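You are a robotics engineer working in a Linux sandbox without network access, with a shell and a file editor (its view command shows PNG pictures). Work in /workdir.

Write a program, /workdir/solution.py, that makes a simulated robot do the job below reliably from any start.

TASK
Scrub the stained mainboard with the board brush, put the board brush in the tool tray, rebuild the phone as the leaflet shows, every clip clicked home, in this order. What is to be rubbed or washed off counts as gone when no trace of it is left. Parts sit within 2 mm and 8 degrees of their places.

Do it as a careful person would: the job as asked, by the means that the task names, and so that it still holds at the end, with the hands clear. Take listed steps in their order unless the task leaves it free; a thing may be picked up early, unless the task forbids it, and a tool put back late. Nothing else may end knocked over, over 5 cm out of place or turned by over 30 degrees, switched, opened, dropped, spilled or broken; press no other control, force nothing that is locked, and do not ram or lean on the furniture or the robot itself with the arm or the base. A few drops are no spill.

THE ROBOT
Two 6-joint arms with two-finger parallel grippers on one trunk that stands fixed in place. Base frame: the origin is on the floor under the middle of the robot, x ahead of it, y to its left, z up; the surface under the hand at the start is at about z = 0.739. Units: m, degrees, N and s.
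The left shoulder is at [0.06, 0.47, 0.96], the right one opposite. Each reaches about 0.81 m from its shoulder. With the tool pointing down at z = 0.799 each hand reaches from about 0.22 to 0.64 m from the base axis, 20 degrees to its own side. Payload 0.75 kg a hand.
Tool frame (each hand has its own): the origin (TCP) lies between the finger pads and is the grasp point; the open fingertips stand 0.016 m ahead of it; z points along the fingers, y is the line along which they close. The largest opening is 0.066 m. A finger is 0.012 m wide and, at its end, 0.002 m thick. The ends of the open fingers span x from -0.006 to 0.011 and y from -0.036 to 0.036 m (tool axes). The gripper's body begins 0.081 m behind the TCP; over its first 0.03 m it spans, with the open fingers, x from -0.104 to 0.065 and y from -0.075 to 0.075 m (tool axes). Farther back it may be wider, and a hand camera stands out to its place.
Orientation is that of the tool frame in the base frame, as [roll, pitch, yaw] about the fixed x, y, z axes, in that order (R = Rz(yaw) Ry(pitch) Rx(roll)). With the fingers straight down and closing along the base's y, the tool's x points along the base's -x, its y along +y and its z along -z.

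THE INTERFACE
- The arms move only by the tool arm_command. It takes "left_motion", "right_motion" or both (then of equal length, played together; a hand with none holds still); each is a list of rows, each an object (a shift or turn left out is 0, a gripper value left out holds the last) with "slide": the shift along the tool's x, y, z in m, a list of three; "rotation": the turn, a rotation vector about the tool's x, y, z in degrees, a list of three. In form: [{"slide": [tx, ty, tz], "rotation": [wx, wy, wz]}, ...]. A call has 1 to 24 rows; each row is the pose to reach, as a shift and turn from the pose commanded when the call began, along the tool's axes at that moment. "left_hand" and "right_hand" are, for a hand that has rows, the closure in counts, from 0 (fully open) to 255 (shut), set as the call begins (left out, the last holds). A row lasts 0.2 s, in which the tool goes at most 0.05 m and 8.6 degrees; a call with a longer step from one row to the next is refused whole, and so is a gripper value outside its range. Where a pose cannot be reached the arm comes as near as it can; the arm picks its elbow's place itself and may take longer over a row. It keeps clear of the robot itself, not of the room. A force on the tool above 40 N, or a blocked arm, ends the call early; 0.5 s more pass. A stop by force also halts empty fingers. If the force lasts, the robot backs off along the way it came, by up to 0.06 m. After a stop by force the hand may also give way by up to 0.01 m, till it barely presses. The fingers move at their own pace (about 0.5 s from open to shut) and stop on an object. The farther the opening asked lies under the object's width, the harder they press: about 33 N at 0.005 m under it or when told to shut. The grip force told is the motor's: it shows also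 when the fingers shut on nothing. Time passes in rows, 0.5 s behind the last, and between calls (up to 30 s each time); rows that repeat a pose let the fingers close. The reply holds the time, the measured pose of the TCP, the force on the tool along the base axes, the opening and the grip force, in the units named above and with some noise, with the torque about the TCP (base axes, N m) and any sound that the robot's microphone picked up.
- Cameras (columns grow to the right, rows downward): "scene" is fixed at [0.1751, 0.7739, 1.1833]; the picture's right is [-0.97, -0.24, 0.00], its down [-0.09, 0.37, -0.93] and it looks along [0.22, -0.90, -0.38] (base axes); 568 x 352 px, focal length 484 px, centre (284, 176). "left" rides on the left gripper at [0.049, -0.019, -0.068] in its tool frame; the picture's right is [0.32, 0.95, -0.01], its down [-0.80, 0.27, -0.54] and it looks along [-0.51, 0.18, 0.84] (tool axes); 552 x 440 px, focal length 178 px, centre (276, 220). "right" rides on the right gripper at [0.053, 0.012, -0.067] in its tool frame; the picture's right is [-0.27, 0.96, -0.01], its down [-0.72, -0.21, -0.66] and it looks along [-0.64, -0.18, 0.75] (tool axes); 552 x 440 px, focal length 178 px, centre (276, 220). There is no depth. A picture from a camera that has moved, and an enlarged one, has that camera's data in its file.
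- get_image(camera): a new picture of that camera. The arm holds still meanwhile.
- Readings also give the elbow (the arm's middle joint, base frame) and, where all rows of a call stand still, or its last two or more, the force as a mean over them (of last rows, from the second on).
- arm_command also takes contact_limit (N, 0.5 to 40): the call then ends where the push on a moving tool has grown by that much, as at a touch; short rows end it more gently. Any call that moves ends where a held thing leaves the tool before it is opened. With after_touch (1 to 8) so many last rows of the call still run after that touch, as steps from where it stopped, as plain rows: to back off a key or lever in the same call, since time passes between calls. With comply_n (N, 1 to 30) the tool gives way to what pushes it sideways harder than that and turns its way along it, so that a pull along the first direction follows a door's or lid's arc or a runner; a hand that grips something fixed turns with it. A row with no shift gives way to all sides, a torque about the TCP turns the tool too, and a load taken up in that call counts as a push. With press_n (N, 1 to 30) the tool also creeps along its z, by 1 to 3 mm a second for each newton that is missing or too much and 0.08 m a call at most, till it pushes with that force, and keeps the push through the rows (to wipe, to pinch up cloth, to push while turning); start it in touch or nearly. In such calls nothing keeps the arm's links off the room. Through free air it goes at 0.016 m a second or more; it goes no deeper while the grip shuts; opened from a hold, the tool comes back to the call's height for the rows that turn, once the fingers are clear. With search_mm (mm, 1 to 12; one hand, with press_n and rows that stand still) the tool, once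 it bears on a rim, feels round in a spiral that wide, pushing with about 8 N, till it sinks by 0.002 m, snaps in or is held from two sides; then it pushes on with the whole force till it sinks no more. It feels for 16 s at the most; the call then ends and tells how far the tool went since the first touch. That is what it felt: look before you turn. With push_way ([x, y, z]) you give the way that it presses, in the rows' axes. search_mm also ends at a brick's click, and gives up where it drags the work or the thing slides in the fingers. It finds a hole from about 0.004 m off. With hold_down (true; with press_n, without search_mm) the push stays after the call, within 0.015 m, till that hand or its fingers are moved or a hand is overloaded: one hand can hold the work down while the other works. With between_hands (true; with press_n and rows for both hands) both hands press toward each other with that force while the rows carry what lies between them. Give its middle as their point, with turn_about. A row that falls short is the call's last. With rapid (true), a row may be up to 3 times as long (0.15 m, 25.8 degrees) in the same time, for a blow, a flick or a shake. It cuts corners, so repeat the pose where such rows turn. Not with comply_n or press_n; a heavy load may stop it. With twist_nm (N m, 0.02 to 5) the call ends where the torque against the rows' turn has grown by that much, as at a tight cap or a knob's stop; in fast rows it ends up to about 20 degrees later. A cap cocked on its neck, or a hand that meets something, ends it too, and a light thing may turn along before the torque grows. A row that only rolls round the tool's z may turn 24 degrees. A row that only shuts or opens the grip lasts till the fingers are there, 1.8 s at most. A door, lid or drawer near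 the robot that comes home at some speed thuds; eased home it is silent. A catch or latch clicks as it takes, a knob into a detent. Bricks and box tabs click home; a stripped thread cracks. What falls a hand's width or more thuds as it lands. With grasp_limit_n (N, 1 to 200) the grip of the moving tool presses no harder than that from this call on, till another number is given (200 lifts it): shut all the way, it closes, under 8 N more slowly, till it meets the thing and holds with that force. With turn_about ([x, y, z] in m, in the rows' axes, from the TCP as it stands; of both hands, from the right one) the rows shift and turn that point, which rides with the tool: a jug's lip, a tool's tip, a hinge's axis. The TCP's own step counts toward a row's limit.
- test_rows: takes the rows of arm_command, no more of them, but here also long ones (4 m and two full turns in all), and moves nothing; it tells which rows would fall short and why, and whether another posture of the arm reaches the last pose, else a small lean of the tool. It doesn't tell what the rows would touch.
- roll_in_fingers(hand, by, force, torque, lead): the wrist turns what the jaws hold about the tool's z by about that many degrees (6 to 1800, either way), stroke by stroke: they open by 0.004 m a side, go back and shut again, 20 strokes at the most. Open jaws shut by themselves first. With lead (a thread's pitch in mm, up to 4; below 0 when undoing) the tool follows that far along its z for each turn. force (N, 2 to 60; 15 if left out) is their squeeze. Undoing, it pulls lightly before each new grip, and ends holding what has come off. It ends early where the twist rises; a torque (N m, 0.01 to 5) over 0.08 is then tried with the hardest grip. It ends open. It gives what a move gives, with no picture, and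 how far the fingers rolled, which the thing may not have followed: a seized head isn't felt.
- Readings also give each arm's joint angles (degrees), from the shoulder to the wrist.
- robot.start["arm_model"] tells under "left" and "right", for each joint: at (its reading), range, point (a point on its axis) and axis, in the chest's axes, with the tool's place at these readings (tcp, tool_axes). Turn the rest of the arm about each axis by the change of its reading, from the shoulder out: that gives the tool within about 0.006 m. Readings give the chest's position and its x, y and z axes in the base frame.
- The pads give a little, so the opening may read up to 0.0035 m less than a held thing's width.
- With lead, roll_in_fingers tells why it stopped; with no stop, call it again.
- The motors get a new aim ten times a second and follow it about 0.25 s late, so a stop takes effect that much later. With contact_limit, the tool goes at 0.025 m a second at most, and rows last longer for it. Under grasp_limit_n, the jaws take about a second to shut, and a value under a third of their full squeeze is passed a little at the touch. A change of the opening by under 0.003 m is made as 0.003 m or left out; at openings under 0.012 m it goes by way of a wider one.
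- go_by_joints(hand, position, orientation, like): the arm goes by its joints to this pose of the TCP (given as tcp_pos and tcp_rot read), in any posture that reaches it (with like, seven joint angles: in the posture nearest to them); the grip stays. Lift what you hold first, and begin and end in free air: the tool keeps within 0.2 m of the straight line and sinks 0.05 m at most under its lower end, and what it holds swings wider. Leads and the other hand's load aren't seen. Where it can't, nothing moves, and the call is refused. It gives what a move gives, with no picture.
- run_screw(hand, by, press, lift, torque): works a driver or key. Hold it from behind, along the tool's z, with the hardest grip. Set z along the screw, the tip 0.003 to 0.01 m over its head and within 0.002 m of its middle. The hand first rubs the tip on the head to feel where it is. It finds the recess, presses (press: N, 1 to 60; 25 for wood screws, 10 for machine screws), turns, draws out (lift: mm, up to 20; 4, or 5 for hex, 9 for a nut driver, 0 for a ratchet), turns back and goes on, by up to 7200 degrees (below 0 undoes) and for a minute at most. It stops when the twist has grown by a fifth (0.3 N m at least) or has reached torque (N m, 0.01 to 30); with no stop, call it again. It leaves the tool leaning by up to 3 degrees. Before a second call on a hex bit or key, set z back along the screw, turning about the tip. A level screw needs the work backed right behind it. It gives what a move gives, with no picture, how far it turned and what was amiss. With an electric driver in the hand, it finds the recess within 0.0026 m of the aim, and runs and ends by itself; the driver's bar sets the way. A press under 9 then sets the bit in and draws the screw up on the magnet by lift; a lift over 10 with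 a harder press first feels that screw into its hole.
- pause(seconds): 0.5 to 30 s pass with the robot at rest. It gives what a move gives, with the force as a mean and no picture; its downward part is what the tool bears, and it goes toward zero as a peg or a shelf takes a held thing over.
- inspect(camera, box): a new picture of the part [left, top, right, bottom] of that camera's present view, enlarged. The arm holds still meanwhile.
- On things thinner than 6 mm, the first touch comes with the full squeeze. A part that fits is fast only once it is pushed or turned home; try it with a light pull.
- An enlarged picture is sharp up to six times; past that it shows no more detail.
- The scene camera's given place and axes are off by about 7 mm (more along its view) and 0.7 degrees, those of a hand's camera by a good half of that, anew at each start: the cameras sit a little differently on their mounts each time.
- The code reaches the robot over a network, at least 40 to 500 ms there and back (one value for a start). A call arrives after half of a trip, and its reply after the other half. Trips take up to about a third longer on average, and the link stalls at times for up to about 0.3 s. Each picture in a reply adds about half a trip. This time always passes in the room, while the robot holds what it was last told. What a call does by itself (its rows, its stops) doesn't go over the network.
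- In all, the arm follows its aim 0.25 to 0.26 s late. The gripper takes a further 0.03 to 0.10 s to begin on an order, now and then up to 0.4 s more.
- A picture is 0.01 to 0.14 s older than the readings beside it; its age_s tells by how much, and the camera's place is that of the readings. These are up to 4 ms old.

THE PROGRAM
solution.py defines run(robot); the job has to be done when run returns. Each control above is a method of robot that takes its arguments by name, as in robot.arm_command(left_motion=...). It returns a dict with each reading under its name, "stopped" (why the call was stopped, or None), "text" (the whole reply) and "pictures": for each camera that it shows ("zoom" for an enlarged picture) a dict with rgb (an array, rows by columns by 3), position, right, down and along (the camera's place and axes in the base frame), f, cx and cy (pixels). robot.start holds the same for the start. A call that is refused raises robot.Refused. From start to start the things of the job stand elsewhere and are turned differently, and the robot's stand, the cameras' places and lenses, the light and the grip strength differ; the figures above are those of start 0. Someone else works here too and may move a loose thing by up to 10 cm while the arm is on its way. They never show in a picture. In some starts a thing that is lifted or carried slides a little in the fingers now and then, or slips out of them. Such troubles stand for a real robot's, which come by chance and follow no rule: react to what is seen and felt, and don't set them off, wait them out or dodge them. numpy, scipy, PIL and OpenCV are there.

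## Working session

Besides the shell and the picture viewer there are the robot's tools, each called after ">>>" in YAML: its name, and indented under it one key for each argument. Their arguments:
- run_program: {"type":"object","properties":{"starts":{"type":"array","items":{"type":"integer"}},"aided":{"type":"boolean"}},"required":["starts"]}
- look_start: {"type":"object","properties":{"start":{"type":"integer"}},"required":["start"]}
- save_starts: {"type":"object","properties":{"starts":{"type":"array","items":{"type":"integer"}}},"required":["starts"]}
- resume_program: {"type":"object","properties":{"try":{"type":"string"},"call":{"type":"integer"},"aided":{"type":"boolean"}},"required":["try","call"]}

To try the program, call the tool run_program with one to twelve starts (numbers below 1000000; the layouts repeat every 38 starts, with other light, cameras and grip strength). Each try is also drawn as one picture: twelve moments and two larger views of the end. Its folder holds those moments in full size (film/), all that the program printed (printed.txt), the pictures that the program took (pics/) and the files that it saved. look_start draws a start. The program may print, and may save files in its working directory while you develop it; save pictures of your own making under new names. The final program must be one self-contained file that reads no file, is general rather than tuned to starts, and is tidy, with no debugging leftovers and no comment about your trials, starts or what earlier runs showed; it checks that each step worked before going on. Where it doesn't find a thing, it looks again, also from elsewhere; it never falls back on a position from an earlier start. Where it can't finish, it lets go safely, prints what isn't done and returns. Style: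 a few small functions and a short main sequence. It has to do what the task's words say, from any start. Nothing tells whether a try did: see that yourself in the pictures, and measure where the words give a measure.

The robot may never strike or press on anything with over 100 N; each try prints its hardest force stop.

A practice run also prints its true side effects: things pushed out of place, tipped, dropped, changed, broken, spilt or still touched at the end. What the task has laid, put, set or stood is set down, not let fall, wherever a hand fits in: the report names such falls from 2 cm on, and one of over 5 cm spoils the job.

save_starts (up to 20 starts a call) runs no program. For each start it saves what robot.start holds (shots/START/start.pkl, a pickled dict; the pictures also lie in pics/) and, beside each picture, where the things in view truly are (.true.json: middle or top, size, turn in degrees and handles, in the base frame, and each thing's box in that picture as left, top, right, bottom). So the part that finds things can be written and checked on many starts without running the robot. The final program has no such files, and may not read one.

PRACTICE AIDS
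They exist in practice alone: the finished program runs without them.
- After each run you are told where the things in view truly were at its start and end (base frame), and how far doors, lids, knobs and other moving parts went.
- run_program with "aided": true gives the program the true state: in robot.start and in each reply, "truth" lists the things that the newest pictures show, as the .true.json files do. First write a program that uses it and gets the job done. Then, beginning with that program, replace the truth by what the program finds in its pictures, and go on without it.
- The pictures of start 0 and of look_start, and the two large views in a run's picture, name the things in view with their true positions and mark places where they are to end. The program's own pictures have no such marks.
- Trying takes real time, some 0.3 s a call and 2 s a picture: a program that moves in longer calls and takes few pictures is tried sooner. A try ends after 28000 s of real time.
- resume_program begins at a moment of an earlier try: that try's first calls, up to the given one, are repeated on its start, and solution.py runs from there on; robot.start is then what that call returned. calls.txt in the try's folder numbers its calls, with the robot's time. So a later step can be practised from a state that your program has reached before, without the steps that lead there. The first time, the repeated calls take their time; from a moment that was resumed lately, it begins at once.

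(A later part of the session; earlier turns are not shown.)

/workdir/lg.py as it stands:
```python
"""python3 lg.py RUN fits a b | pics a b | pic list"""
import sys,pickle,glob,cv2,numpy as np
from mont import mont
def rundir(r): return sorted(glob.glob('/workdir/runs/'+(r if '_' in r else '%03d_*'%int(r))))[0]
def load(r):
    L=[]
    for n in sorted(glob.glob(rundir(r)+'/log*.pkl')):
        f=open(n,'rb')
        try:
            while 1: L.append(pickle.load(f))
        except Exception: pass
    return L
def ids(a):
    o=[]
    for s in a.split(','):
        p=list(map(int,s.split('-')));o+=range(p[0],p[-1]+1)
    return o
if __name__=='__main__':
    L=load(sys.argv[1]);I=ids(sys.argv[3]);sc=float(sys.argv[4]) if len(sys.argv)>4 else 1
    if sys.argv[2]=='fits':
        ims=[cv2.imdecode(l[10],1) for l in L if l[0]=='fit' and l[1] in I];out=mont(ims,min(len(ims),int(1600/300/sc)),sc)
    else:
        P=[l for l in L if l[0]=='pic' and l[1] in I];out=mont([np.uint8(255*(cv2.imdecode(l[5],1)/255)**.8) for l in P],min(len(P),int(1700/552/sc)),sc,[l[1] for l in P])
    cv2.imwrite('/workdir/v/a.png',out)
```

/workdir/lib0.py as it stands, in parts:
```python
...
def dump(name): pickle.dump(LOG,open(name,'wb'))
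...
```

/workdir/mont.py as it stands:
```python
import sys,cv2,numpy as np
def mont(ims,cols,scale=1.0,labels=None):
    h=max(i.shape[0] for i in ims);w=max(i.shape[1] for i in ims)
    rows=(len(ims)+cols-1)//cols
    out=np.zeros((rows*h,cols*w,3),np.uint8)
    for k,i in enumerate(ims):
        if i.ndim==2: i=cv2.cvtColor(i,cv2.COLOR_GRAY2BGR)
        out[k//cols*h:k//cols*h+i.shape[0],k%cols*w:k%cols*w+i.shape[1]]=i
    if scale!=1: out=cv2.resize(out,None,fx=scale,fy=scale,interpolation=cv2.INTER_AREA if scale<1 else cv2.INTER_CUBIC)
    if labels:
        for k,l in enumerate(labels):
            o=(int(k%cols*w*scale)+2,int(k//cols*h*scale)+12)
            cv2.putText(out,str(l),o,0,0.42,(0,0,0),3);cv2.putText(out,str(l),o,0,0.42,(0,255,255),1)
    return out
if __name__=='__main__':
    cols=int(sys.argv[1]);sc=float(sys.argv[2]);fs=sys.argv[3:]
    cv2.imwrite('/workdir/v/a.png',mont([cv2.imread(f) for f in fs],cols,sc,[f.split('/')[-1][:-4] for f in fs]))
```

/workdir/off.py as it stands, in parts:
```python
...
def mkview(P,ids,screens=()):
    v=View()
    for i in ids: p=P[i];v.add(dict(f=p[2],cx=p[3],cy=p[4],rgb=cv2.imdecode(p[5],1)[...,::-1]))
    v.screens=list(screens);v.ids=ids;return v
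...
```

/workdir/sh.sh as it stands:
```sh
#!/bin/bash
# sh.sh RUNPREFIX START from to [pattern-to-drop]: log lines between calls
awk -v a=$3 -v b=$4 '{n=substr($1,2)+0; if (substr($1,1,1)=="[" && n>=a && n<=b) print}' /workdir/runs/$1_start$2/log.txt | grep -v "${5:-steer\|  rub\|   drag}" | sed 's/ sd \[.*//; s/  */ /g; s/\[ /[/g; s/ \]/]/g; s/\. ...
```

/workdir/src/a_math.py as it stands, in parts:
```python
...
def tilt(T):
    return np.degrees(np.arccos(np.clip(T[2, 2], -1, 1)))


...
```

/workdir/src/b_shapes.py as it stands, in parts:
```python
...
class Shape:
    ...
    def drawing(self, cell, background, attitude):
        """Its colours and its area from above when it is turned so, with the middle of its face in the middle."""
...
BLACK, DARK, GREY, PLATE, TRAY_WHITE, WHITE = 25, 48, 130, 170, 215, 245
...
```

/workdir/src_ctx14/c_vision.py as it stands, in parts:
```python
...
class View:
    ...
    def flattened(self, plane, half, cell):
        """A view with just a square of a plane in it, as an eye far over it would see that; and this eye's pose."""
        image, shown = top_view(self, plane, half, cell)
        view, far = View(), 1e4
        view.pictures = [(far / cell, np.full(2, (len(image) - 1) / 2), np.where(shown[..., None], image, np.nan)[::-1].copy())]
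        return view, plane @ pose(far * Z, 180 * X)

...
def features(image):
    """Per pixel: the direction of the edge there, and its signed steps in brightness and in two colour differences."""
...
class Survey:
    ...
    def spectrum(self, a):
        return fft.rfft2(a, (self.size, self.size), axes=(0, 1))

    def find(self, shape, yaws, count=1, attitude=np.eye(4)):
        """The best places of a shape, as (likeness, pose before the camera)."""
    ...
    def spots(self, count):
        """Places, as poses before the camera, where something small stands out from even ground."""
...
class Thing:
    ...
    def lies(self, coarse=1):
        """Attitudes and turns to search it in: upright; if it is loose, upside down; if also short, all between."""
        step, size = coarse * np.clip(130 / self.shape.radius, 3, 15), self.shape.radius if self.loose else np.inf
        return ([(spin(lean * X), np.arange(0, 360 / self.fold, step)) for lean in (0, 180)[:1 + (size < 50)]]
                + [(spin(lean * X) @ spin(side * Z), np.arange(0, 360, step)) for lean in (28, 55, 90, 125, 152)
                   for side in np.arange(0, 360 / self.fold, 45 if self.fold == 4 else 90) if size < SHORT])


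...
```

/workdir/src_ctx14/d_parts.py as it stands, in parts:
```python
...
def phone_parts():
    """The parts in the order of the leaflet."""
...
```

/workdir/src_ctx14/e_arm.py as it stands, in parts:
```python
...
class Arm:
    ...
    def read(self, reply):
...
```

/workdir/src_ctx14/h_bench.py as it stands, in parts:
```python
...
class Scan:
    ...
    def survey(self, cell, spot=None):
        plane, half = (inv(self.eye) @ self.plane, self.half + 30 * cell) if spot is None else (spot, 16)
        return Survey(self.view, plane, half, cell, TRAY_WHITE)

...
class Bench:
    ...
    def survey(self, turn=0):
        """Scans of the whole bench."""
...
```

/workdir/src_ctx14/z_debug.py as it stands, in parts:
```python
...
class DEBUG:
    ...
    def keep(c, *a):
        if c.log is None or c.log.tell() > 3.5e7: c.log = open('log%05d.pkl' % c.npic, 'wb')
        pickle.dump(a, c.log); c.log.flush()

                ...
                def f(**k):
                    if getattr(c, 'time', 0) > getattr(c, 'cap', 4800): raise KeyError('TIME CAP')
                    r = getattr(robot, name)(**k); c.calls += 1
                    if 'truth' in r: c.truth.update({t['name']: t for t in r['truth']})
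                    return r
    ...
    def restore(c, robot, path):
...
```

```bash
cd /workdir; W=170 ./sh.sh 043 160 1150 1540 "fit \|steer\|move" | head -70; cat t33.py | head -30
```

```text
[1154] load 0.57 0.51
[1154] hover [0.2 0.29 2.72 -0.82 0.67 0.15] [1.2 -1.9 -2.]
[1168] MISFIT 163 wide q 0.62 c 0.00 [0.4 0.3 1 -0.2 -0.3 0.3] [-48 22 4 -89.] tilt 0
[1206] touch left [0.01 -0.34 1.68] height 1.63
[1207] TEXT ['heard: snap']
[1208] press [-44 16 -1.] [-0.34 0.05 -1.58] 7:-1.4/10C 12:-1.6/17C
[1210] CHECKPOINT 6 main cpu 177
[1216] INSPECT 166 main h280 score 0.56 like 2 [425.8 171.9 8.8] off 2 tilt 17 yaw 157 true [244 343.] 0 83.0
[1225] INSPECT 167 main h280 score 0.91 like 2 [475.7 -310.9 17.] off 1 tilt 160 yaw -82 true [244 343.] 0 83.0
[1231] INSPECT 168 main h56 score 0.86 like 2 [476.2 -309.8 9.5] off 3 tilt 102 yaw -76 true [244 343.] 0 83.0
[1237] INSPECT 169 main h56 score 0.76 like 4 [475.5 -311.6 13.6] off 2 tilt 173 yaw -170 true [244 343.] 0 83.0
[1246] INSPECT 170 main h280 score 0.77 like 2 [407.9 289.5 17.7] off 20 tilt 177 yaw -170 true [244 343.] 0 83.0
[1342] INSPECT 171 main h280 score 0.56 like 2 [427.5 170.9 7.2] off 1 tilt 16 yaw 110 true [244 343.] 0 83.0
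[1351] INSPECT 172 main h280 score 1.01 like 2 [476.4 -311.8 13.7] off 1 tilt 170 yaw 10 true [244 343.] 0 83.0
[1357] INSPECT 173 main h56 score 0.80 like 2 [476 -311.3 14.3] off 2 tilt 173 yaw 11 true [244 343.] 0 83.0
[1363] INSPECT 174 main h56 score 0.72 like 4 [476.6 -311.9 11.3] off 1 tilt 106 yaw -82 true [244 343.] 0 83.0
[1372] INSPECT 175 main h280 score 0.76 like 2 [407.4 289.7 18.6] off 19 tilt 176 yaw -170 true [244 343.] 0 83.0
[1378] INSPECT 176 main h280 score 0.47 like 2 [504.6 188 13.8] off 4 tilt 156 yaw 7 true [244 343.] 0 83.0
[1384] INSPECT 177 main h280 score 0.61 like 2 [562.8 195.3 9.3] off 8 tilt 144 yaw -167 true [244 343.] 0 83.0
[1390] INSPECT 178 main h280 score 0.47 like 2 [555 247.2 9.1] off 8 tilt 148 yaw -163 true [244 343.] 0 83.0
[1486] INSPECT 179 main h280 score 1.13 like 2 [418.7 316.7 17.1] off 1 tilt 160 yaw -80 true [244 343.] 0 83.0
[1492] INSPECT 180 main h56 score 1.11 like 2 [418.8 315.7 17.] off 1 tilt 177 yaw 11 true [244 343.] 0 83.0
[1498] INSPECT 181 main h56 score 1.04 like 4 [418.8 316.2 17.9] off 2 tilt 177 yaw 11 true [244 343.] 0 83.0
[1504] INSPECT 182 main h280 score 0.56 like 2 [425.3 170 9.2] off 2 tilt 19 yaw 114 true [244 343.] 0 83.0
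[1510] INSPECT 183 main h280 score 0.53 like 2 [499.5 187.9 25.7] off 4 tilt 158 yaw 11 true [244 343.] 0 83.0
[1516] INSPECT 184 main h280 score 0.64 like 2 [402.7 276.1 9.6] off 4 tilt 93 yaw -87 true [244 343.] 0 83.0
[1522] INSPECT 185 main h280 score 0.83 like 2 [420.1 220.5 8.] off 14 tilt 123 yaw 5 true [244 343.] 0 83.0
[1528] INSPECT 186 main h56 score 0.83 like 2 [426 223.9 10.4] off 10 tilt 98 yaw 95 true [244 343.] 0 83.0
[1534] INSPECT 187 main h56 score 0.81 like 4 [425.5 224.5 11.1] off 11 tilt 96 yaw 5 true [244 343.] 0 83.0
[1534] FAILED main the main camera is nowhere to be seen
[1537] CHECKPOINT 7 mainboard cpu 378
"""searches: python3 t33.py RUN START from to : INSPECT lines near the truth"""
import sys,re,numpy as np
a,b=int(sys.argv[3]),int(sys.argv[4]);far=[];last=None
for l in open('runs/%s_start%s/log.txt'%tuple(sys.argv[1:3])):
    m=re.match(r'\[(\d+) \d+s\] INSPECT (\d+) (.*) h(\d+) score (\S+) like (\S+) \[(.*?)\] off \S+ tilt (\S+) yaw \S+ true \[(.*?)\] (\S+)',l)
    if m and a<=int(m[1])<=b:
        p,t=np.array(m[7].split(),float),np.array(m[9].split(),float)
        if m[9]+m[10]!=last: last=m[9]+m[10];print('\n',m[3],'true',t,m[10],end=': ')
        if np.hypot(*(p[:2]-t))<20: print('#%s h%s %s z%.0f t%s;'%(m[2],m[4],m[5],p[2],m[8]),end=' ')
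        else: far.append(float(m[5]))
print('\n  others',len(far),sorted(far)[-4:])
```

```bash
cd /workdir; ls runs/043_start160 | head -30; ls runs/043_start160 | wc -l; ls runs/043_start160/film; cat src/z_debug.py | sed -n 1,174p
```

```text
calls.txt
change1015.png
ck1210.pkl
ck1537.pkl
ck1635.pkl
ck167.pkl
ck1795.pkl
ck1945.pkl
ck2080.pkl
ck2181.pkl
ck2416.pkl
ck2537.pkl
ck2733.pkl
ck2928.pkl
ck293.pkl
ck356.pkl
ck661.pkl
ck848.pkl
ck968.pkl
film
film.png
log.txt
log00000.pkl
log00372.pkl
log00757.pkl
pics
printed.txt
room1031.png
room1550.png
room1654.png
38
00_0s.png
01_80s.png
02_174s.png
03_359s.png
04_691s.png
05_978s.png
06_1207s.png
07_1657s.png
08_2273s.png
09_2793s.png
10_3260s.png
11_3709s.png


import pickle, time, re, os
np.set_printoptions(precision=2, suppress=True, linewidth=200)


def draw_fit(view, shape, T, T0=None, size=300, label=''):
    P = shape.edges(inv(T)[:3, 3])[0]
    C = apply(T, P); P = P[view.clear(C)]; C = apply(T, P)
    best = None
    for f, c, im in view.pictures:
        u = C[:, :2] / C[:, 2:] * f + c
        ok = ((u > 0) & (u < im.shape[1::-1])).all(1)
        if best is None or ok.sum() * f > best[0]: best = (ok.sum() * f, f, c, im, u[ok])
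    _, f, c, im, u = best
    lo, hi = (u.min(0), u.max(0)) if len(u) else (np.zeros(2), np.array(im.shape[1::-1]))
    w = min(max((hi - lo).max() * 1.15 + 40, 60), 552); k = size / w; o = (lo + hi) / 2 - w / 2
    out = cv2.warpAffine(np.uint8(255 * ((im[..., ::-1] - 12).clip(0, 255) / 255) ** .75), np.c_[np.eye(2) * k, -o * k], (size, size), flags=cv2.INTER_CUBIC)
    for TT, col, st in ((T0, (0, 0, 255), 4), (T, (0, 255, 0), 1)):
        if TT is None: continue
        C = apply(TT, P[::st])
        for x, y in np.round((C[:, :2] / C[:, 2:] * f + c - o) * k).astype(int):
            if 0 <= x < size and 0 <= y < size: out[y, x] = col
    cv2.putText(out, label, (2, 11), 0, .38, (0, 0, 0), 3); cv2.putText(out, label, (2, 11), 0, .38, (0, 255, 255), 1)
    return out


class DEBUG:
    n = 0; npic = 0; calls = 0; log = None; txt = None

    @classmethod
    def keep(c, *a):
        if c.log is None or c.log.tell() > 3.5e7: c.log = open('log%05d.pkl' % c.npic, 'wb')
        pickle.dump(a, c.log); c.log.flush()

    @classmethod
    def say(c, *a):
        if c.txt is None: c.txt = open('log.txt', 'w')
        print('[%d %ds]' % (c.calls, getattr(c, 'time', 0)), *a, file=c.txt, flush=True)

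    @classmethod
    def trouble(c, t):
        import traceback
        c.say('TROUBLE', t if isinstance(t, Trouble) else traceback.format_exc()[-700:])

    @classmethod
    def picture(c, arm, p):
        c.npic += 1
        arm.view.ids = getattr(arm.view, 'ids', []) + [c.npic]
        c.keep('pic', c.npic, p['f'], p['cx'], p['cy'], cv2.imencode('.jpg', p['rgb'][..., ::-1], [cv2.IMWRITE_JPEG_QUALITY, 95])[1], arm.side, arm.q, arm.eye, arm.mount, arm.opening, arm.belief.table, arm.belief.state[arm.slot])

    @classmethod
    def fit(c, arm, view, thing, T, S, move, quality, surprise):
        c.n += 1
        c.say('  fit', c.n, 'pic', c.npic, arm.side[0], thing.name, 'held' if thing.hand else '', 'q %.2f s %.1f' % (quality, surprise), move, 'sd', np.sqrt(np.diag(S)))
        im = draw_fit(view, thing.shape, T @ nudge(move), T, label='%d %s q%.2f s%.1f' % (c.n, thing.name, quality, surprise))
        c.keep('fit', c.n, thing.name, view.ids, view.screens, T, S, move, quality, surprise, cv2.imencode('.png', im)[1], arm.side, arm.q, bool(thing.hand))

    @classmethod
    def guess(c, thing, likeness, qualities, T):
        c.guesses = getattr(c, 'guesses', [])[-20:] + [(round(float(likeness), 2), np.array(qualities), round(tilt(T)), T[:3, 3])]

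    @classmethod
    def scan(c, scan, arm):
        c.keep('scan', c.calls, arm.view.ids, arm.view.screens, arm.eye, scan.plane, scan.half)

    @classmethod
    def room(c, image, room):
        im = np.uint8((image[..., ::-1] - 12).clip(0, 255)); im[room <= 0, 1] //= 2; im[room > 25, 0] = 255
        cv2.imwrite('room%d.png' % c.calls, im.transpose(1, 0, 2)[::-1, ::-1])

    @classmethod
    def watch(c, w, after):
        t = c.truth.get(w.item.name)
        c.keep('watch', c.calls, w.item.name, [(v.ids, v.screens, e) for v, e in (w.before, after)], w.ends, w.origin, t)

    @classmethod
    def changes(c, then, now, change, merit, peaks):
        im = [np.uint8((np.exp(a[..., ::-1]) - 12).clip(0, 255)) for a in (then, now)] + [np.uint8(np.dstack([(change * 500).clip(0, 255)] * 3))]
        order = peaks[np.argsort(-merit[tuple(peaks.T)])][:5]
        for k, (y, x) in enumerate(order): cv2.putText(im[2], '%d %.2f' % (k, merit[y, x]), (int(x) + 8, int(y)), 0, .45, (0, 255, 255))
        cv2.imwrite('change%d.png' % c.calls, np.hstack(im)); c.say('CHANGES', merit[tuple(order.T)] * 100)

    @classmethod
    def tpose(c, n):
        t = c.truth[n]; return pose(np.r_[t['centre'][:2], t['foot_top_z'][0]] * 1000, t['yaw'] * Z)

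    @classmethod
    def rel(c, n):
        if n not in c.truth: return ()
        return np.round(as_vector(inv(c.tpose('phone frame')) @ c.tpose(n))[[0, 1, 2, 5]], 1), 'tilt', c.truth[n]['tilt']

    @classmethod
    def inspected(c, bench, item, point, height, found):
        c.n += 1; t = c.truth.get(item.name); score, T, roll, sights = found; item.shape = item.sides[roll]
        c.say('INSPECT', c.n, item.name + (' roll %d' % roll if roll else ''), 'h%d' % height, 'score %.2f' % score, 'like', len(sights), np.round(T[:3, 3] - bench.belief.table * Z, 1), 'off %.0f' % norm((T[:3, 3] - point)[:2]), 'tilt %.0f yaw %.0f' % (tilt(T), heading(T[:, 0])),
              *(('true', np.round(np.array(t['centre'][:2]) * 1000), t['tilt'], t['yaw']) if t else ()))
        im = [draw_fit(v, item.shape, inv(e) @ T, None, 150, '%d %s %.2f' % (c.n, item.name[:12], score)) for v, e in sights]
        im += [0 * im[0]] * (4 - len(im)); im = np.vstack([np.hstack(im[:2]), np.hstack(im[2:])])
        c.keep('fit', c.n, item.name, [v.ids for v, e in sights], [v.screens for v, e in sights], [e for v, e in sights], point, T, score, 0, cv2.imencode('.png', im)[1], bench.arm.side, bench.arm.q, 'inspect', t, c.truth.get('phone frame'), bench.phone.pose, bench.belief.table)

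    @classmethod
    def misfit(c, arm, part, seat, sights, quality, T, colour=0):
        c.n += 1
        c.say('MISFIT', c.n, part.name, 'q %.2f c %.2f' % (quality, colour), np.round(as_vector(inv(pose(seat[:3, 3])) @ T @ inv(seat) @ pose(seat[:3, 3])), 1), *c.rel(part.name))
        im = [draw_fit(v, part.shape, inv(e) @ T, inv(e) @ seat, 150, '%d %s %.2f' % (c.n, part.name[:12], quality)) for v, e in sights]
        im = np.vstack([np.hstack(im[:2]), np.hstack([im[2], 0 * im[2]])])
        c.keep('fit', c.n, part.name, [v.ids for v, e in sights], [v.screens for v, e in sights], [e for v, e in sights], seat, T, quality, 0, cv2.imencode('.png', im)[1], arm.side, arm.q, 'misfit')

    @classmethod
    def move(c, arm):
        r = arm.reply
        c.keep('move', c.calls, arm.side, arm.command, arm.q, arm.force, arm.tool, r['time_s'], r[arm.side + '_moment'], arm.opening, arm.squeeze); c.time = r['time_s']
        extra = [l for l in r['text'].split('\n') if not re.match(r'(time_s|left_|right_|chest|stops so far|left joints allow|right joints allow)', l) and l.strip()]
        if r['stopped'] or extra: c.say('  TEXT', extra)

    @classmethod
    def steer(c, arm, attempt, miss, n):
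        if attempt == 0: c.trail = []
        u = spin(heading(arm.tip - SHOULDER[arm.side]) * Z)[:3, :3]
        e = np.r_[miss[:3 * n].reshape(-1, 3).mean(0) @ u, miss[3 * n:] @ u]
        c.trail.append((e, arm.q.copy(), arm.command.copy()))

    @classmethod
    def steered(c, arm):
        c.keep('steer', c.calls, c.trail)
        c.say('  steer', len(c.trail) - 1, 'from', c.trail[0][0], 'to', c.trail[-1][0], 'q', np.round(arm.q))

    @classmethod
    def wrap(c, robot):
        class W:
            start = robot.start; Refused = robot.Refused
            def __getattr__(s, name):
                def f(**k):
                    if getattr(c, 'time', 0) > getattr(c, 'cap', 4800): raise KeyError('TIME CAP')
                    r = getattr(robot, name)(**k); c.calls += 1
                    if 'truth' in r: c.truth.update({t['name']: t for t in r['truth']})
                    return r
                return f
        c.truth = {t['name']: t for t in robot.start.get('truth', [])}
        return W()

    @classmethod
    def checkpoint(c, state, label):
        def enc(o, seen):
            if type(o).__name__ == 'W': return ('robot',)
            if isinstance(o, Shape): return ('shape', o.prisms)
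            if isinstance(o, View): return ('view', [(f, m, np.float16(i)) for f, m, i in o.pictures if f > 5000 and label[0] == "0"])
            if isinstance(o, (list, tuple)): return ('list' if isinstance(o, list) else 'tuple', [enc(x, seen) for x in o])
            if isinstance(o, dict): return ('dict', [(enc(k, seen), enc(x, seen)) for k, x in o.items() if k not in ('pictures', 'truth')])
            if type(o).__name__ in globals() and hasattr(o, '__dict__'):
                if id(o) in seen: return ('ref', id(o))
                seen.add(id(o)); return ('obj', id(o), type(o).__name__, enc(o.__dict__, seen))
            return ('val', o)
        pickle.dump((enc(state, set()), c.calls, c.n, c.npic, c.truth), open('ck%d.pkl' % c.calls, 'wb'))
        c.say('CHECKPOINT', label)

    @classmethod
    def restore(c, robot, path):
        objs = {}
        def dec(e):
            k = e[0]
            if k == 'robot': return robot
            if k == 'shape': return Shape(e[1])
            if k == 'view':
                v = View(); v.pictures = [(f, m, np.float32(i)) for f, m, i in (e[1] if len(e) > 1 else [])]; return v
            if k in ('list', 'tuple'): return (list if k == 'list' else tuple)([dec(x) for x in e[1]])
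            if k == 'dict': return {dec(a): dec(b) for a, b in e[1]}
            if k == 'ref': return objs[e[1]]
            if k == 'obj':
                o = objs[e[1]] = object.__new__(globals()[e[2]]); o.__dict__.update(dec(e[3])); return o
            return e[1]
        e, c.calls, c.n, c.npic, c.truth = pickle.load(open(path, 'rb'))
        return dec(e)
```

View /workdir/runs/043_start160/film/11_3709s.png

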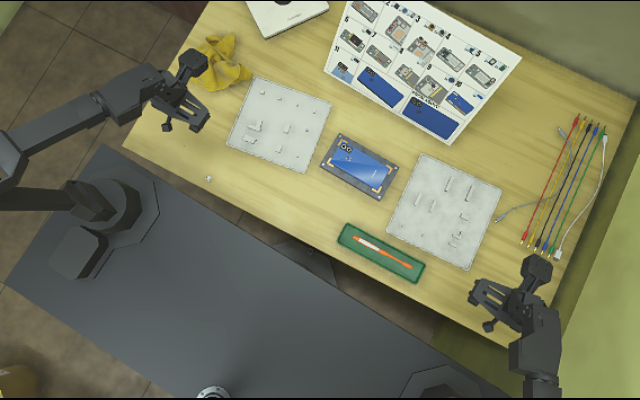

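```bash
cd /workdir; cat t53.py; cat off.py; head -c 2500 runs/043_start160/printed.txt
```

```text
import sys,re
from off import *
from lg import load
from mont import mont
ims=[]
for d in sorted(glob.glob('runs/042_*')):
    r=d[5:];L=load(r);P={l[1]:l for l in L if l[0]=='pic'}
    cs=[int(m) for m in re.findall(r'\[(\d+) \d+s\] tray',open(d+'/log.txt').read())]
    if r.endswith('158'): cs+=[347]
    for l in L:
        if l[0]=='scan' and l[1] in cs[:2]:
            _,c,ids,screens,eye,plane,half=l
            v=mkview(P,ids,screens)
            im,sh=top_view(v,inv(eye)@plane,half+30,1)
            red,green,blue=cv2.split(np.log(im))
            o=[]
            for least in (0.04, 0.09, 0.14, 0.2):
                mask = cv2.morphologyEx(np.uint8(green > np.maximum(red, blue) + least), cv2.MORPH_OPEN, np.ones((3, 3)))
                con=max(cv2.findContours(mask, cv2.RETR_EXTERNAL, cv2.CHAIN_APPROX_SIMPLE)[0],key=cv2.contourArea)
                rect=cv2.minAreaRect(con);o+=[np.round(rect[1]),round(cv2.contourArea(con)/np.prod(rect[1]),2)]
            print(r,c,*o)
"""offline helpers: rebuild views from a run's log"""
from solution import *
import lg,sys
def views(run):
    L=lg.load(run);P={l[1]:l for l in L if l[0]=='pic'};Fs={l[1]:l for l in L if l[0]=='fit'}
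    return L,P,Fs
def mkview(P,ids,screens=()):
    v=View()
    for i in ids: p=P[i];v.add(dict(f=p[2],cx=p[3],cy=p[4],rgb=cv2.imdecode(p[5],1)[...,::-1]))
    v.screens=list(screens);v.ids=ids;return v
import glob
def bench(run):
    """the bench after the survey, with its scans' pictures, and the truth"""
    L,P,Fs=views(run);sc=[l for l in L if l[0]=='scans'][0]
    b=DEBUG.restore(None,sorted(glob.glob(lg.rundir(run)+'/ck*.pkl'),key=lambda f:int(f.split('ck')[-1][:-4]))[0])[0]
    return b,P,sc[1],sc[2]
def eye_of(b,p):
    A=[a for a in b.arms if a.side==p[6]][0];return A.pose_at(p[7])@A.mount
def true_pose(b,truth,n):
    def tp(t): return pose(np.r_[(t.get('centre') or t['top'])[:2],t['foot_top_z'][0] if 'foot_top_z' in t else t['top'][2]-.004]*1000,t['yaw']*Z)
    return level(b.phone.pose)@inv(tp(truth['phone frame']))@tp(truth[n])
def ck(run,k):
    for f in sorted(glob.glob(lg.rundir(run)+'/ck*.pkl'),key=lambda f:int(f.split('ck')[-1][:-4])):
        b,kk=DEBUG.restore(None,f)
        if kk==k: return b
```

```bash
cd /workdir; cat > t61.py <<'E'
import sys
from off import *
r=sys.argv[1];pt=np.array([float(sys.argv[2]),float(sys.argv[3]),0])
L=lg.load(r);P={l[1]:l for l in L if l[0]=='pic'}
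ims=[]
for l in L:
    if l[0]=='scan':
        _,c,ids,screens,eye,plane,half=l
        if abs((pt-plane[:3,3])[:2]).max()<half+35:
            v=mkview(P,ids,screens)
            s=object.__new__(Scan);s.half=half;s.plane=plane
            s.view,e=v.flattened(inv(eye)@plane,half+35,.7);s.eye=eye@e
            su=s.survey(1.6);s.spots=su.spots(8)
            print(c,plane[:3,3],half,[np.round((s.eye@T)[:2,3]) for T in s.spots])
            im=np.uint8((su.image[...,::-1]-12).clip(0,255)*su.shown[...,None])
            ims.append(cv2.resize(im.transpose(1,0,2)[::-1,::-1],(450,450)))
cv2.imwrite('v/a.png',np.hstack(ims[:3]))
E
timeout 120 python3 -u t61.py 043_start160 244 343; grep -n "main" runs/043_start160/log.txt | head -3 | cut -c1-200; W=170 ./sh.sh 043 160 968 1030 "fit \|steer\|move"
```

```text
115 [299.89 371.91 761.41] 161.25 [array([398., 275.]), array([240., 346.]), array([302., 197.]), array([384., 328.]), array([179., 277.]), array([190., 323.]), array([451., 312.]), array([381., 314.])]
1288 [292.09 361.75 760.15] 161.25 [array([240., 348.]), array([400., 278.]), array([408., 228.]), array([419., 233.]), array([422., 180.]), array([178., 287.]), array([410., 214.]), array([386., 329.])]
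1432 [302.2  387.13 760.15] 161.25 [array([401., 278.]), array([241., 348.]), array([405., 226.]), array([407., 217.]), array([420., 233.]), array([386., 329.]), array([431., 215.]), array([455., 316.])]
21:[167 155s] CHECKPOINT 0 stained mainboard cpu 21
22:[176 172s] INSPECT 18 stained mainboard h280 score 1.32 like 2 [422.3 301.3  13.5] off 1 tilt 1 yaw -79 true [425. 298.] 0 -79.0
23:[182 181s] INSPECT 19 stained mainboard h88 score 1.32 like 2 [422.2 300.9  13. ] off 0 tilt 1 yaw -79 true [425. 298.] 0 -79.0
[968] CHECKPOINT 5 wide cpu 148
[974] INSPECT 135 wide h280 score 1.62 like 2 [593.4 54.5 1.9] off 2 tilt 2 yaw 9 true [595 48.] 0 -171.0
[980] INSPECT 136 wide h54 score 1.54 like 2 [594.1 53.4 -0.1] off 1 tilt 1 yaw 10 true [595 48.] 0 -171.0
[987] plan wide left direct [-35 30 0.] [-44 30 -0.] 15.049999999999999 cost 4.4
[1001] TROUBLE the wide is not where it was
[1010] INSPECT 140 wide h54 score 0.03 like 2 [605.2 73.2 10.7] off 23 tilt 136 yaw -144 true [569 -47.] 0 -171.0
[1015] CHANGES [26.33 25.66 1.46]
[1024] INSPECT 141 wide h54 score 1.61 like 2 [570.6 -43.3 0.5] off 4 tilt 2 yaw 100 true [569 -47.] 0 -171.0
```

View /workdir/v/a.png

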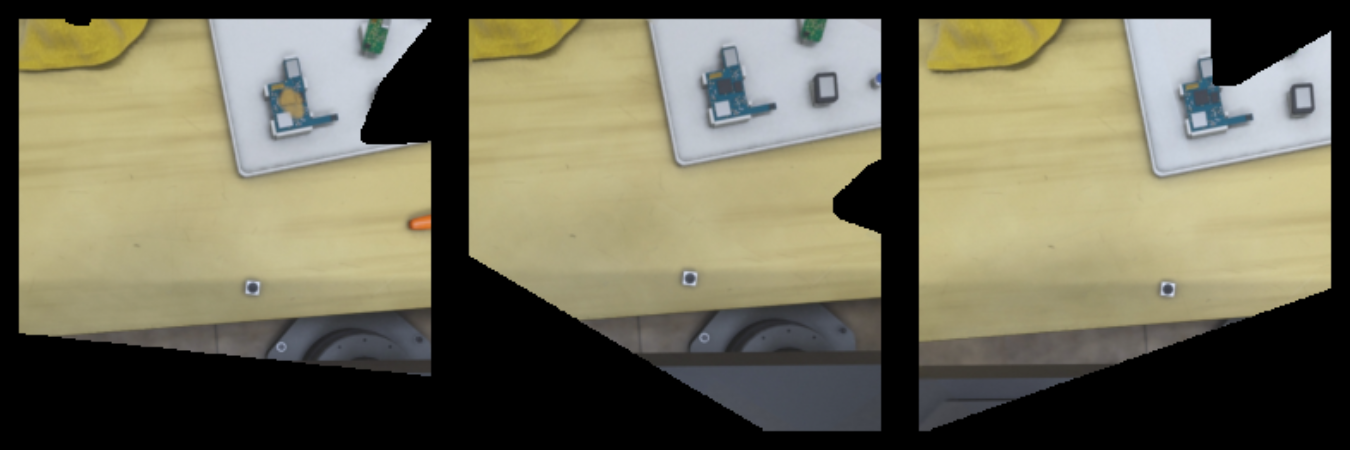

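```bash
cd /workdir; cat >> t61.py <<'E'
th=[p for p in phone_parts() if sys.argv[4] in p.name][0]
for l,T in s.find(th): print('%.2f'%l,T[:3,3],tilt(T))
sp=min(s.spots,key=lambda T:norm(((s.eye@T)[:3,3]-pt)[:2]))
su=s.survey(.7,sp);d=th.shape.drawing(.7,TRAY_WHITE,np.eye(4))
cv2.imwrite('v/a.png',np.hstack([cv2.resize(np.uint8((a[...,2::-1]-12).clip(0,255)),(300,300),interpolation=0) for a in (su.image,d)]));print(su.image.shape,d.shape)
E
timeout 120 python3 -u t61.py 043_start160 244 343 main | tail -9
```

```text
0.36 [401.3  274.73 753.55] 0.0
0.42 [242.   347.23 753.55] 0.0
0.38 [405.4  229.13 753.55] 0.0
0.36 [407.   219.53 753.55] 0.0
0.35 [421.9  232.03 753.55] 0.0
0.20 [384.1  331.53 766.75] 180.0
0.29 [428.2  217.93 766.75] 180.0
0.25 [452.2  313.13 766.75] 180.0
(46, 46, 3) (38, 38, 4)
```

View /workdir/v/a.png

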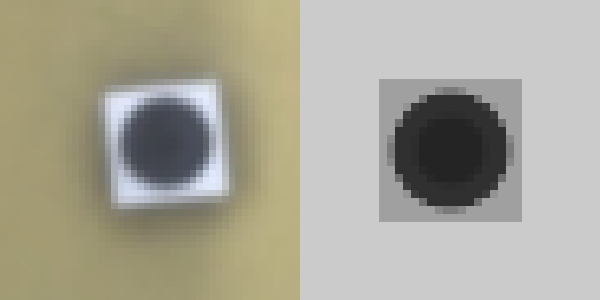

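```bash
cd /workdir; grep -n "def drawing" -A22 src/b_shapes.py; grep -n "TRAY_WHITE\|^POST\|^TRAY\|^JIG\|FLOOR =" src/*.py | cut -c1-170; grep -n '"main camera"\|"wide camera"\|"selfie camera"\|"fingerprint\|"board shield\|"coin motor\|"camera bezel' -A3 src/b_shapes.py | cut -c1-200; cat t46.py t49.py t50.py | head -90
```

```text
111:    def drawing(self, cell, background, attitude):
112-        """Its colours and its area from above when it is turned so, with the middle of its face in the middle."""
113-        n = int(self.radius / cell) + 4
114-        steps = (np.arange(-3 * n, 3 * n) + 0.5) * cell / 3
115-        points = (np.stack(np.meshgrid(steps, steps), -1) @ attitude[:2, :3] + self.face * Z).reshape(-1, 3)
116-        label, side = self.cast(1e4 * attitude[2, :3], points)[:2] if tilt(attitude) else (self.label(points), False)
117-        palette = np.c_[np.exp(self.colours), np.ones(len(self.colours))]
118-        palette[np.isnan(palette[:, 0]), :3] = 0.8 * background
119-        palette[0, :3], palette[0, 3] = background, 0
120-        fine = np.float32(palette)[label]
121-        fine[side] *= [0.7, 0.7, 0.7, 1]
122-        return cv2.resize(fine.reshape(6 * n, 6 * n, 4), (2 * n, 2 * n), interpolation=cv2.INTER_AREA)
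123-
124-
125-TIP = np.array([3.2, 0, 17.0])      # the middle of the shut fingers' end, in the tool's axes
126-TIP_WIDTH = 11.6                    # as far as touching goes
127-BLADE_END = TIP + [[5, 1.6, 0], [5, 0, 0], [-5, 0, 0], [-5, 1.6, 0]]
128-BLADE_TAPER = np.array([[.202, .437, -1], [.123, .089, -1], [-.328, .086, -1], [-.25, .437, -1]])
129-
130-
131-class Fingers:
132-    """The outline of the two finger blades at one opening."""
133-    step, radius = 1.0, np.inf
src/b_shapes.py:162:BLACK, DARK, GREY, PLATE, TRAY_WHITE, WHITE = 25, 48, 130, 170, 215, 245
src/b_shapes.py:165:FLOOR = 3.4         # the inside of the frame, over the top of the jig
src/b_shapes.py:166:JIG, POST, TRAY = 20.0, 13.0, 4.0   # heights over the table
src/b_shapes.py:168:JIG_TOP = [(box(193.3, 109.3, radius=1), None, -0.1, 70)] + [prism for corner in rect(-1, 1, -1, 1) for prism in (
src/c_vision.py:187:        self.background = background or min(TRAY_WHITE, 1.3 * np.median(np.append(self.image[self.shown], 100)))
src/g_hand.py:5:JIG_PLAY = [.5, .5, 0, 0, 0, .4]    # how far a touch may shift and turn the frame in the jig
src/h_bench.py:26:        return Survey(self.view, plane, half, cell, TRAY_WHITE)
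194:    "selfie camera": camera(7.72, 2.6, 5.8, 4.7, 3.64, DARK),
195:    "coin motor": capped(disc(9.68), 3.55, None, disc(7.5), BLUE),
196-    "earpiece": capped(box(7.4, 13.8, radius=.5), 3.5, DARK, box(4.45, 10.05), PLATE),
197:    "wide camera": camera(10.75, 4.4, 8.75, 6.3, 5.15, GOLD),
198:    "main camera": camera(12.7, 4.5, 10.3, 6.6, 6.15, None),
199-    "stained mainboard": [
200-        (polygon(3.65, 32.2, -10.45, 32.2, -10.45, 13.3, -29.35, 13.3, -29.35, -32.2, 29.35, -32.2, 29.35, -25.2,
201-                 3.65, -25.2), None, 2.1, TEAL),
--
210:    "board shield": [
211-        (polygon(16.2, 29.85, 2.6, 29.85, 2.6, 12.95, -16.2, 12.95, -16.2, -29.85, 16.2, -29.85), 0, 1, WHITE),
212-        ([disc(13.95, 6.3), disc(12.55, 6.3)], None, 1.3, DARK)]
213-    + [(box(2, .55, x, y), None, 1.3, DARK) for x, y in ((12.9, 26.9), (12.9, -26.9), (-12.7, -26.9), (-12.7, 10))],
214:    "fingerprint sensor": capped(disc(11.4), 1.7, None, disc(10.05), BLUE),
215-    "back cover": [([box(150.6, 69.6, radius=6), rect(-69.95, -41.1, 14.8, 28.9, 1), disc(13, -35.4)],
216-                    None, 1.6, BLUE)],
217:    "camera bezel": [(box(33.95, 19, radius=4), 0.2, 1.65, DARK)]
218-    + [prism for x in (-8, 8) for prism in ((disc(11.2, x), None, 2, PLATE), (disc(8.25, x), None, 2.1, BLACK))],
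219-}
220-
"""show dataset entries"""
from off import *
import pickle
D=pickle.load(open('insp.pkl','rb'))
def sights(e): return [(mkview(e['pics'],i,s),eye) for i,s,eye in zip(e['ids'],e['screens'],e['eyes'])]
def tile(out,n):
    out=out+[0*out[0]]*(-len(out)%n);cv2.imwrite('v/a.png',np.vstack([np.hstack(out[k:k+n]) for k in range(0,len(out),n)]))
if __name__=='__main__':
  out=[]
  for k in sys.argv[1:]:
    e=D[int(k)]
    for v,eye in sights(e):
        im,_=top_view(v,inv(eye)@pose(e['centre']),20,.2)
        im=np.uint8(255*((im[::-1,:,::-1]-12).clip(0,255)/255)**.7).copy();cv2.putText(im,k,(2,12),0,.45,(0,255,255));out.append(im)
  tile(out,6)
from t46 import *
import time
def fake(e):
    b=object.__new__(Bench);b.phone=Thing('p',Shape(JIG_TOP+FRAME));b.phone.pose=e['phone'];b.belief=Belief(e['table']);b.parts=phone_parts();return b
if __name__=='__main__':
  b=fake(D[0]);parts={p.name:p for p in b.parts}
  for k in range(int(sys.argv[1]),len(D),2):
    e=D[k]
    if e['name'] not in parts: continue
    b.phone.pose=e['phone'];b.belief.state[0]=e['table'];p=parts[e['name']];p.loose=True;t=time.time()
    f=b.make_out(p,sights(e),e['point'],20)
    print(k,p.name[:8],'%.2f>%.2f'%(e['score'],f.score),'t%d>%d/%d'%(tilt(e['T']),tilt(f.pose),e['truth']['tilt']),'e%d'%norm((f.pose[:3,3]-e['centre'])[:2]),end=' | ')
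from t49 import *
b=fake(D[0]);parts={p.name:p for p in b.parts};out=[]
for k in map(int,sys.argv[1:]):
    e=D[k];b.phone.pose=e['phone'];b.belief.state[0]=e['table'];p=parts[e['name']];p.loose=True;S=sights(e)
    f=b.make_out(p,S,e['point'],20);print(k,e['key'],p.name,'%.2f'%f.score,(f.pose[:3,3]-e['table']*Z).round(),round(tilt(f.pose)),[round(norm((f.pose[:3,3]-s)[:2])) for s in SHOULDER.values()])
    for v,eye in S: out.append(draw_fit(v,p.shape,inv(eye)@f.pose,None,200,'%d %.2f'%(k,f.score)))
tile(out,8)
```

```bash
cd /workdir; ls -d runs/04[0-3]* | wc -l; cat > t62.py <<'E'
import sys,pickle
from off import *
D=[]
for d in sorted(glob.glob('runs/04[023]_*'))[int(sys.argv[1])::2]:
    r=d[5:];f=sorted(glob.glob(d+'/ck*.pkl'),key=lambda f:int(f.split('ck')[-1][:-4]))
    if not f: continue
    b,k=DEBUG.restore(None,f[0]);truth=dict(DEBUG.truth);c0=DEBUG.calls
    if k: continue
    L=[];fh=open(d+'/log00000.pkl','rb')
    try:
        while 1:
            l=pickle.load(fh);L.append(l)
            if l[0]=='move' and l[1]>c0: break
    except EOFError: pass
    P={l[1]:l for l in L if l[0]=='pic'};spots=[]
    for l in [l for l in L if l[0]=='scan' and abs(l[6]-161.25)<.1 and l[1]<c0][-12:]:
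        _,c,ids,screens,eye,plane,half=l
        s=object.__new__(Scan);s.half=half;s.plane=plane
        s.view,e=mkview(P,ids,screens).flattened(inv(eye)@plane,half+35,.7);s.eye=eye@e
        for T in s.survey(1.6).spots(8):
            su=s.survey(.7,T);spots.append(((s.eye@T)[:3,3],su.image,su.shown))
    D.append((r,truth,spots));print(r,len(spots),end=' ')
pickle.dump(D,open('spots%s.pkl'%sys.argv[1],'wb'))
E
(timeout 300 python3 -u t62.py 0 & timeout 300 python3 -u t62.py 1; wait)
```

```text
48
Traceback (most recent call last):
  File "/workdir/t62.py", line 9, in <module>
    L=[];fh=open(d+'/log00000.pkl','rb')
            ~~~~^^^^^^^^^^^^^^^^^^^^^^^^
FileNotFoundError: [Errno 2] No such file or directory: 'runs/040_start76/log00000.pkl'
Traceback (most recent call last):
  File "/workdir/t62.py", line 9, in <module>
    L=[];fh=open(d+'/log00000.pkl','rb')
            ~~~~^^^^^^^^^^^^^^^^^^^^^^^^
FileNotFoundError: [Errno 2] No such file or directory: 'runs/040_start112/log00000.pkl'
```

```bash
cd /workdir; df -h . | tail -1; du -sh runs; ls runs/*/log00000.pkl | cut -c6-8 | uniq -c; sed -i "s/    if not f: continue/    if not f or not os.path.exists(d+'\/log00000.pkl'): continue/" t62.py; (timeout 300 python3 -u t62.py 0 & timeout 300 python3 -u t62.py 1; wait)
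```

```text
/dev/vda        252G   15G   67G  18% /
13G	runs
     12 042
     12 043
042_start158 96 042_start154 96 042_start160 96 042_start159 96 042_start164 96 042_start161 96 042_start168 96 042_start167 96 042_start178 96 042_start171 96 042_start181 96 042_start180 96 043_start158 96 043_start154 96 043_start160 96 043_start159 96 043_start161 96 043_start164 96 043_start167 96 043_start168 96 043_start171 96 043_start178 96 043_start180 96 043_start181 96 
```

```bash
cd /workdir; cat > t63.py <<'E'
from off import *
D=sum((pickle.load(open('spots%d.pkl'%k,'rb')) for k in (0,1)),[])
D=[d for d in D if d[0].startswith('043')]
def mk(im,sh,bg):
    s=object.__new__(Survey);s.plane=np.eye(4);s.cell=.7;s.image,s.shown=im,sh;s.size=cv2.getOptimalDFTSize(len(im));s.background=bg
    seen=features(im)*sh[...,None];s.spectra=[s.spectrum(a) for a in (seen,(seen**2).sum(2),np.float32(sh))];return s
var=int(sys.argv[1])
for p in [p for p in phone_parts() if p.small]:
    if var: p.shape.colours[1:][np.isnan(p.shape.colours[1:,0])]=np.log(float(sys.argv[2]))
    out=[]
    for r,truth,spots in D:
        t=np.array(truth[p.name]['centre'][:2])*1000;a,b=[0],[0]
        for pt,im,sh in spots:
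            s=mk(im,sh,np.median(im[sh],0) if var else TRAY_WHITE)
            l=max(s.find(p.shape,y,1,at)[0][0] for at,y in p.lies(1.6)[:2])
            (a if norm(pt[:2]-t)<18 else b).append(l)
        out.append('%.2f/%.2f%s'%(max(a),max(b),'*'*sum(x>max(a) for x in b)))
    print(var,p.name[:6],*out)
E
(timeout 200 python3 -u t63.py 0 > /tmp/a & timeout 200 python3 -u t63.py 1 190 > /tmp/b; wait); cat /tmp/a /tmp/b
```

```text
0 selfie 0.84/0.73 0.81/0.75 0.91/0.78 0.87/0.81 0.89/0.74 0.78/0.79* 0.84/0.66 0.85/0.71 0.82/0.77 0.86/0.78 0.83/0.67 0.76/0.77**
0 coin m 0.85/0.79 0.79/0.81* 0.85/0.75 0.84/0.78 0.72/0.74* 0.83/0.75 0.75/0.71 0.84/0.77 0.89/0.76 0.85/0.78 0.87/0.78 0.88/0.71
0 earpie 0.75/0.51 0.63/0.47 0.85/0.47 0.67/0.48 0.71/0.52 0.70/0.51 0.71/0.49 0.79/0.48 0.73/0.53 0.82/0.54 0.67/0.51 0.76/0.60
0 wide c 0.70/0.65 0.74/0.58 0.67/0.69* 0.63/0.70**** 0.21/0.68****************************************************************** 0.54/0.62***** 0.43/0.62****** 0.66/0.65 0.75/0.59 0.70/0.68 0.68/0.61 0.77/0.66
0 main c 0.58/0.75******** 0.76/0.67 0.84/0.82 0.86/0.82 0.70/0.79*** 0.77/0.78** 0.44/0.78******** 0.42/0.79************** 0.67/0.69** 0.87/0.79 0.78/0.71 0.84/0.75
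0 finger 0.88/0.61 0.86/0.71 0.86/0.69 0.86/0.70 0.88/0.68 0.89/0.67 0.87/0.60 0.86/0.62 0.85/0.67 0.90/0.70 0.87/0.68 0.87/0.70
1 selfie 0.83/0.73 0.81/0.75 0.91/0.78 0.87/0.81 0.89/0.74 0.78/0.78* 0.84/0.65 0.85/0.75 0.82/0.76 0.86/0.78 0.83/0.73 0.76/0.77**
1 coin m 0.81/0.78 0.78/0.84*** 0.87/0.74 0.80/0.76 0.81/0.72 0.79/0.75 0.81/0.72 0.81/0.70 0.91/0.73 0.86/0.74 0.84/0.80 0.87/0.74
1 earpie 0.74/0.54 0.63/0.52 0.85/0.46 0.66/0.48 0.71/0.52 0.70/0.52 0.71/0.49 0.80/0.53 0.73/0.53 0.81/0.54 0.66/0.51 0.75/0.59
1 wide c 0.69/0.64 0.74/0.63 0.69/0.68 0.69/0.73* 0.35/0.64**************************** 0.55/0.64***** 0.48/0.64****** 0.68/0.65 0.76/0.59 0.71/0.71 0.72/0.65 0.78/0.66
1 main c 0.82/0.72 0.78/0.66 0.88/0.85 0.85/0.80 0.79/0.83** 0.78/0.77 0.80/0.78 0.81/0.79 0.82/0.72 0.87/0.78 0.77/0.68 0.85/0.77
1 finger 0.88/0.67 0.87/0.67 0.87/0.66 0.86/0.76 0.89/0.65 0.89/0.67 0.87/0.62 0.86/0.61 0.85/0.68 0.90/0.72 0.86/0.73 0.87/0.70
```

```bash
cd /workdir; cat > t64.py <<'E'
from off import *
D=sum((pickle.load(open('spots%d.pkl'%k,'rb')) for k in (0,1)),[])
D=[d for d in D if d[0].startswith('043')]
exec(open('t63.py').read().split('\n',3)[3].split('var=')[0])
p=phone_parts()[3];rows=[]
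for r,truth,spots in [D[k] for k in (3,4,5,6)]:
    t=np.array(truth[p.name]['centre'][:2])*1000;o=[]
    for pt,im,sh in spots:
        s=mk(im,sh,np.median(im[sh],0));l=max(s.find(p.shape,y,1,at)[0][0] for at,y in p.lies(1.6)[:2])
        o.append((l+(norm(pt[:2]-t)<18),l,im,pt))
    o.sort(key=lambda a:-a[0]);keep=[]
    for a in o:
        if all(norm((a[3]-b[3])[:2])>12 for b in keep): keep.append(a)
    row=[]
    for _,l,im,pt in keep[:12]:
        im=cv2.resize(np.uint8((im[...,::-1]-12).clip(0,255)),(92,92));cv2.putText(im,'%.2f'%l,(1,10),0,.4,(0,0,255));row.append(im)
    rows.append(np.hstack(row));print(r,t,truth[p.name]['tilt'])
cv2.imwrite('v/a.png',np.vstack(rows))
E
timeout 100 python3 t64.py; grep -n "def camera" -A8 src/b_shapes.py; grep -n "GOLD" src/b_shapes.py | head -2;sed -n 1,110p src/b_shapes.py | grep -n "def cast" -A28
```

```text
043_start167 [569. 381.] 0
043_start171 [519. 149.] 180
043_start180 [346. 244.] 0
043_start158 [318. 267.] 0
184:def camera(width, body, barrel, height, lens, colour):
185-    return [(box(width, width), 0, body, colour), (disc(barrel), body, height, DARK),
186-            (disc(lens), None, height + .02, 36)]
187-
188-
189-def capped(outline, height, colour, cap, cap_colour):
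190-    return [(outline, 0, height, colour), (cap, None, height + .02, cap_colour)]
191-
192-
164:GOLD, ORANGE, COPPER = (190, 160, 60), (210, 125, 55), (170, 115, 55)
197:    "wide camera": camera(10.75, 4.4, 8.75, 6.3, 5.15, GOLD),
88:    def cast(self, eye, points):
89-        """For the rays through these points: the prism hit, whether on its side, and how far before the point."""
90-        axis = np.argmax(abs(eye) * [1, 1, max(2, self.radius / 4)])
91-        levels = np.arange(self.low[axis] - 0.25, self.high[axis] + 0.5, 0.25)
92-        levels = np.union1d(levels, self.tops[1:] if axis == 2 else [])[::-1 if eye[axis] > 0 else 1]
93-        rays, rows = unit(points - eye), np.arange(len(points))
94-        depth = (levels - points[:, [axis]]) / rays[:, [axis]]
95-        samples = points[:, None] + rays[:, None] * depth[..., None]
96-        labels, z = self.label(samples), samples[..., 2]
97-        hit = (self.low[2] < z + 1e-4) & (z - 1e-4 < self.tops[labels])
98-        k = hit.argmax(1)
99-        label, before = np.where(hit.any(1), labels[rows, k], 0), z[rows, k - 1]
100-        side = (self.low[2] < before + 1e-4) & (before - 1e-4 < self.tops[label])
101-        return np.where(before + 1e-4 < self.low[2], label > 0, label), side, np.where(label > 0, -depth[rows, k], -1e3)
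102-
103-    def edges(self, eye):
104-        """The edge points that the eye sees, their directions and the change of colour across them."""
105-        across = 0.17 * unit(np.cross(self.points - eye, self.ways))
106-        (a, side_a, near_a), (b, side_b, near_b) = (self.cast(eye, self.points + s * across) for s in (-1, 1))
107-        distinct = np.where(side_a & side_b, abs(near_a - near_b) > 1, (a != b) | (side_a != side_b))
108-        seen = distinct & (abs(np.maximum(near_a, near_b)) < 0.8) & (np.minimum(near_a, near_b) < 0.2)
109-        return self.points[seen], self.ways[seen], (self.colours[b] - self.colours[a])[seen]
110-
```

View /workdir/v/a.png

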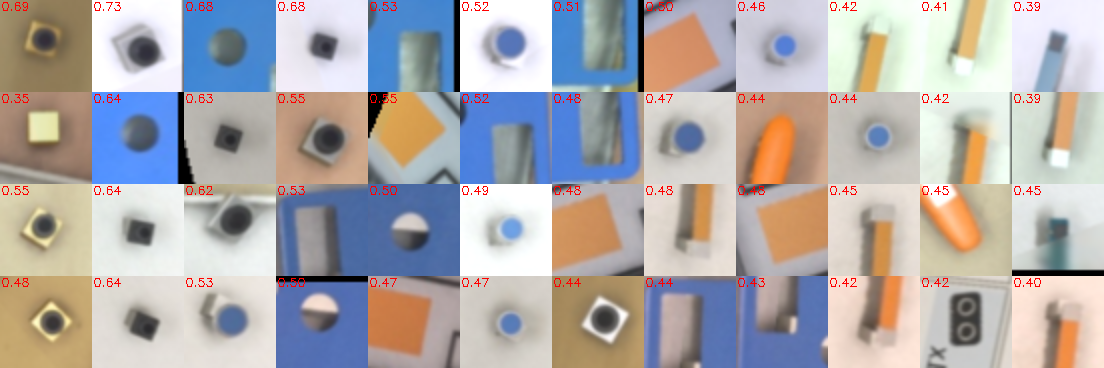

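```bash
cd /workdir; python3 - <<'E'
s=open('t63.py').read()
s=s.replace("if p.small]","if p.small and p.loose]").replace("s=mk(im,sh,np.median(im[sh],0) if var else TRAY_WHITE)","S=[mk(im,sh,np.median(im[sh],0)*k) for k in eval(sys.argv[3])]").replace("for at,y in p.lies(1.6)[:2])","for s in S for at,y in p.lies(1.6)[:2])")
open('t63b.py','w').write(s)
E
(timeout 200 python3 -u t63b.py 1 190 "[.75]" > /tmp/a & timeout 200 python3 -u t63b.py 1 172 "[1,.6]" > /tmp/b; wait); cat /tmp/a /tmp/b
```

```text
1 wide c 0.59/0.61** 0.75/0.57 0.70/0.61 0.74/0.67 0.53/0.61***** 0.58/0.59* 0.58/0.57 0.61/0.58 0.79/0.57 0.68/0.64 0.67/0.61 0.72/0.60
1 main c 0.85/0.76 0.78/0.71 0.72/0.84* 0.84/0.85* 0.75/0.69 0.66/0.79*** 0.84/0.77 0.85/0.70 0.85/0.65 0.83/0.80 0.75/0.74 0.84/0.70
1 wide c 0.69/0.64 0.74/0.63 0.69/0.68 0.74/0.73 0.63/0.64** 0.60/0.64*** 0.65/0.64 0.68/0.65 0.78/0.60 0.71/0.71 0.72/0.65 0.78/0.66
1 main c 0.85/0.72 0.77/0.68 0.86/0.85 0.82/0.77 0.79/0.83* 0.76/0.75 0.85/0.77 0.85/0.77 0.85/0.69 0.86/0.75 0.76/0.76 0.84/0.75
```

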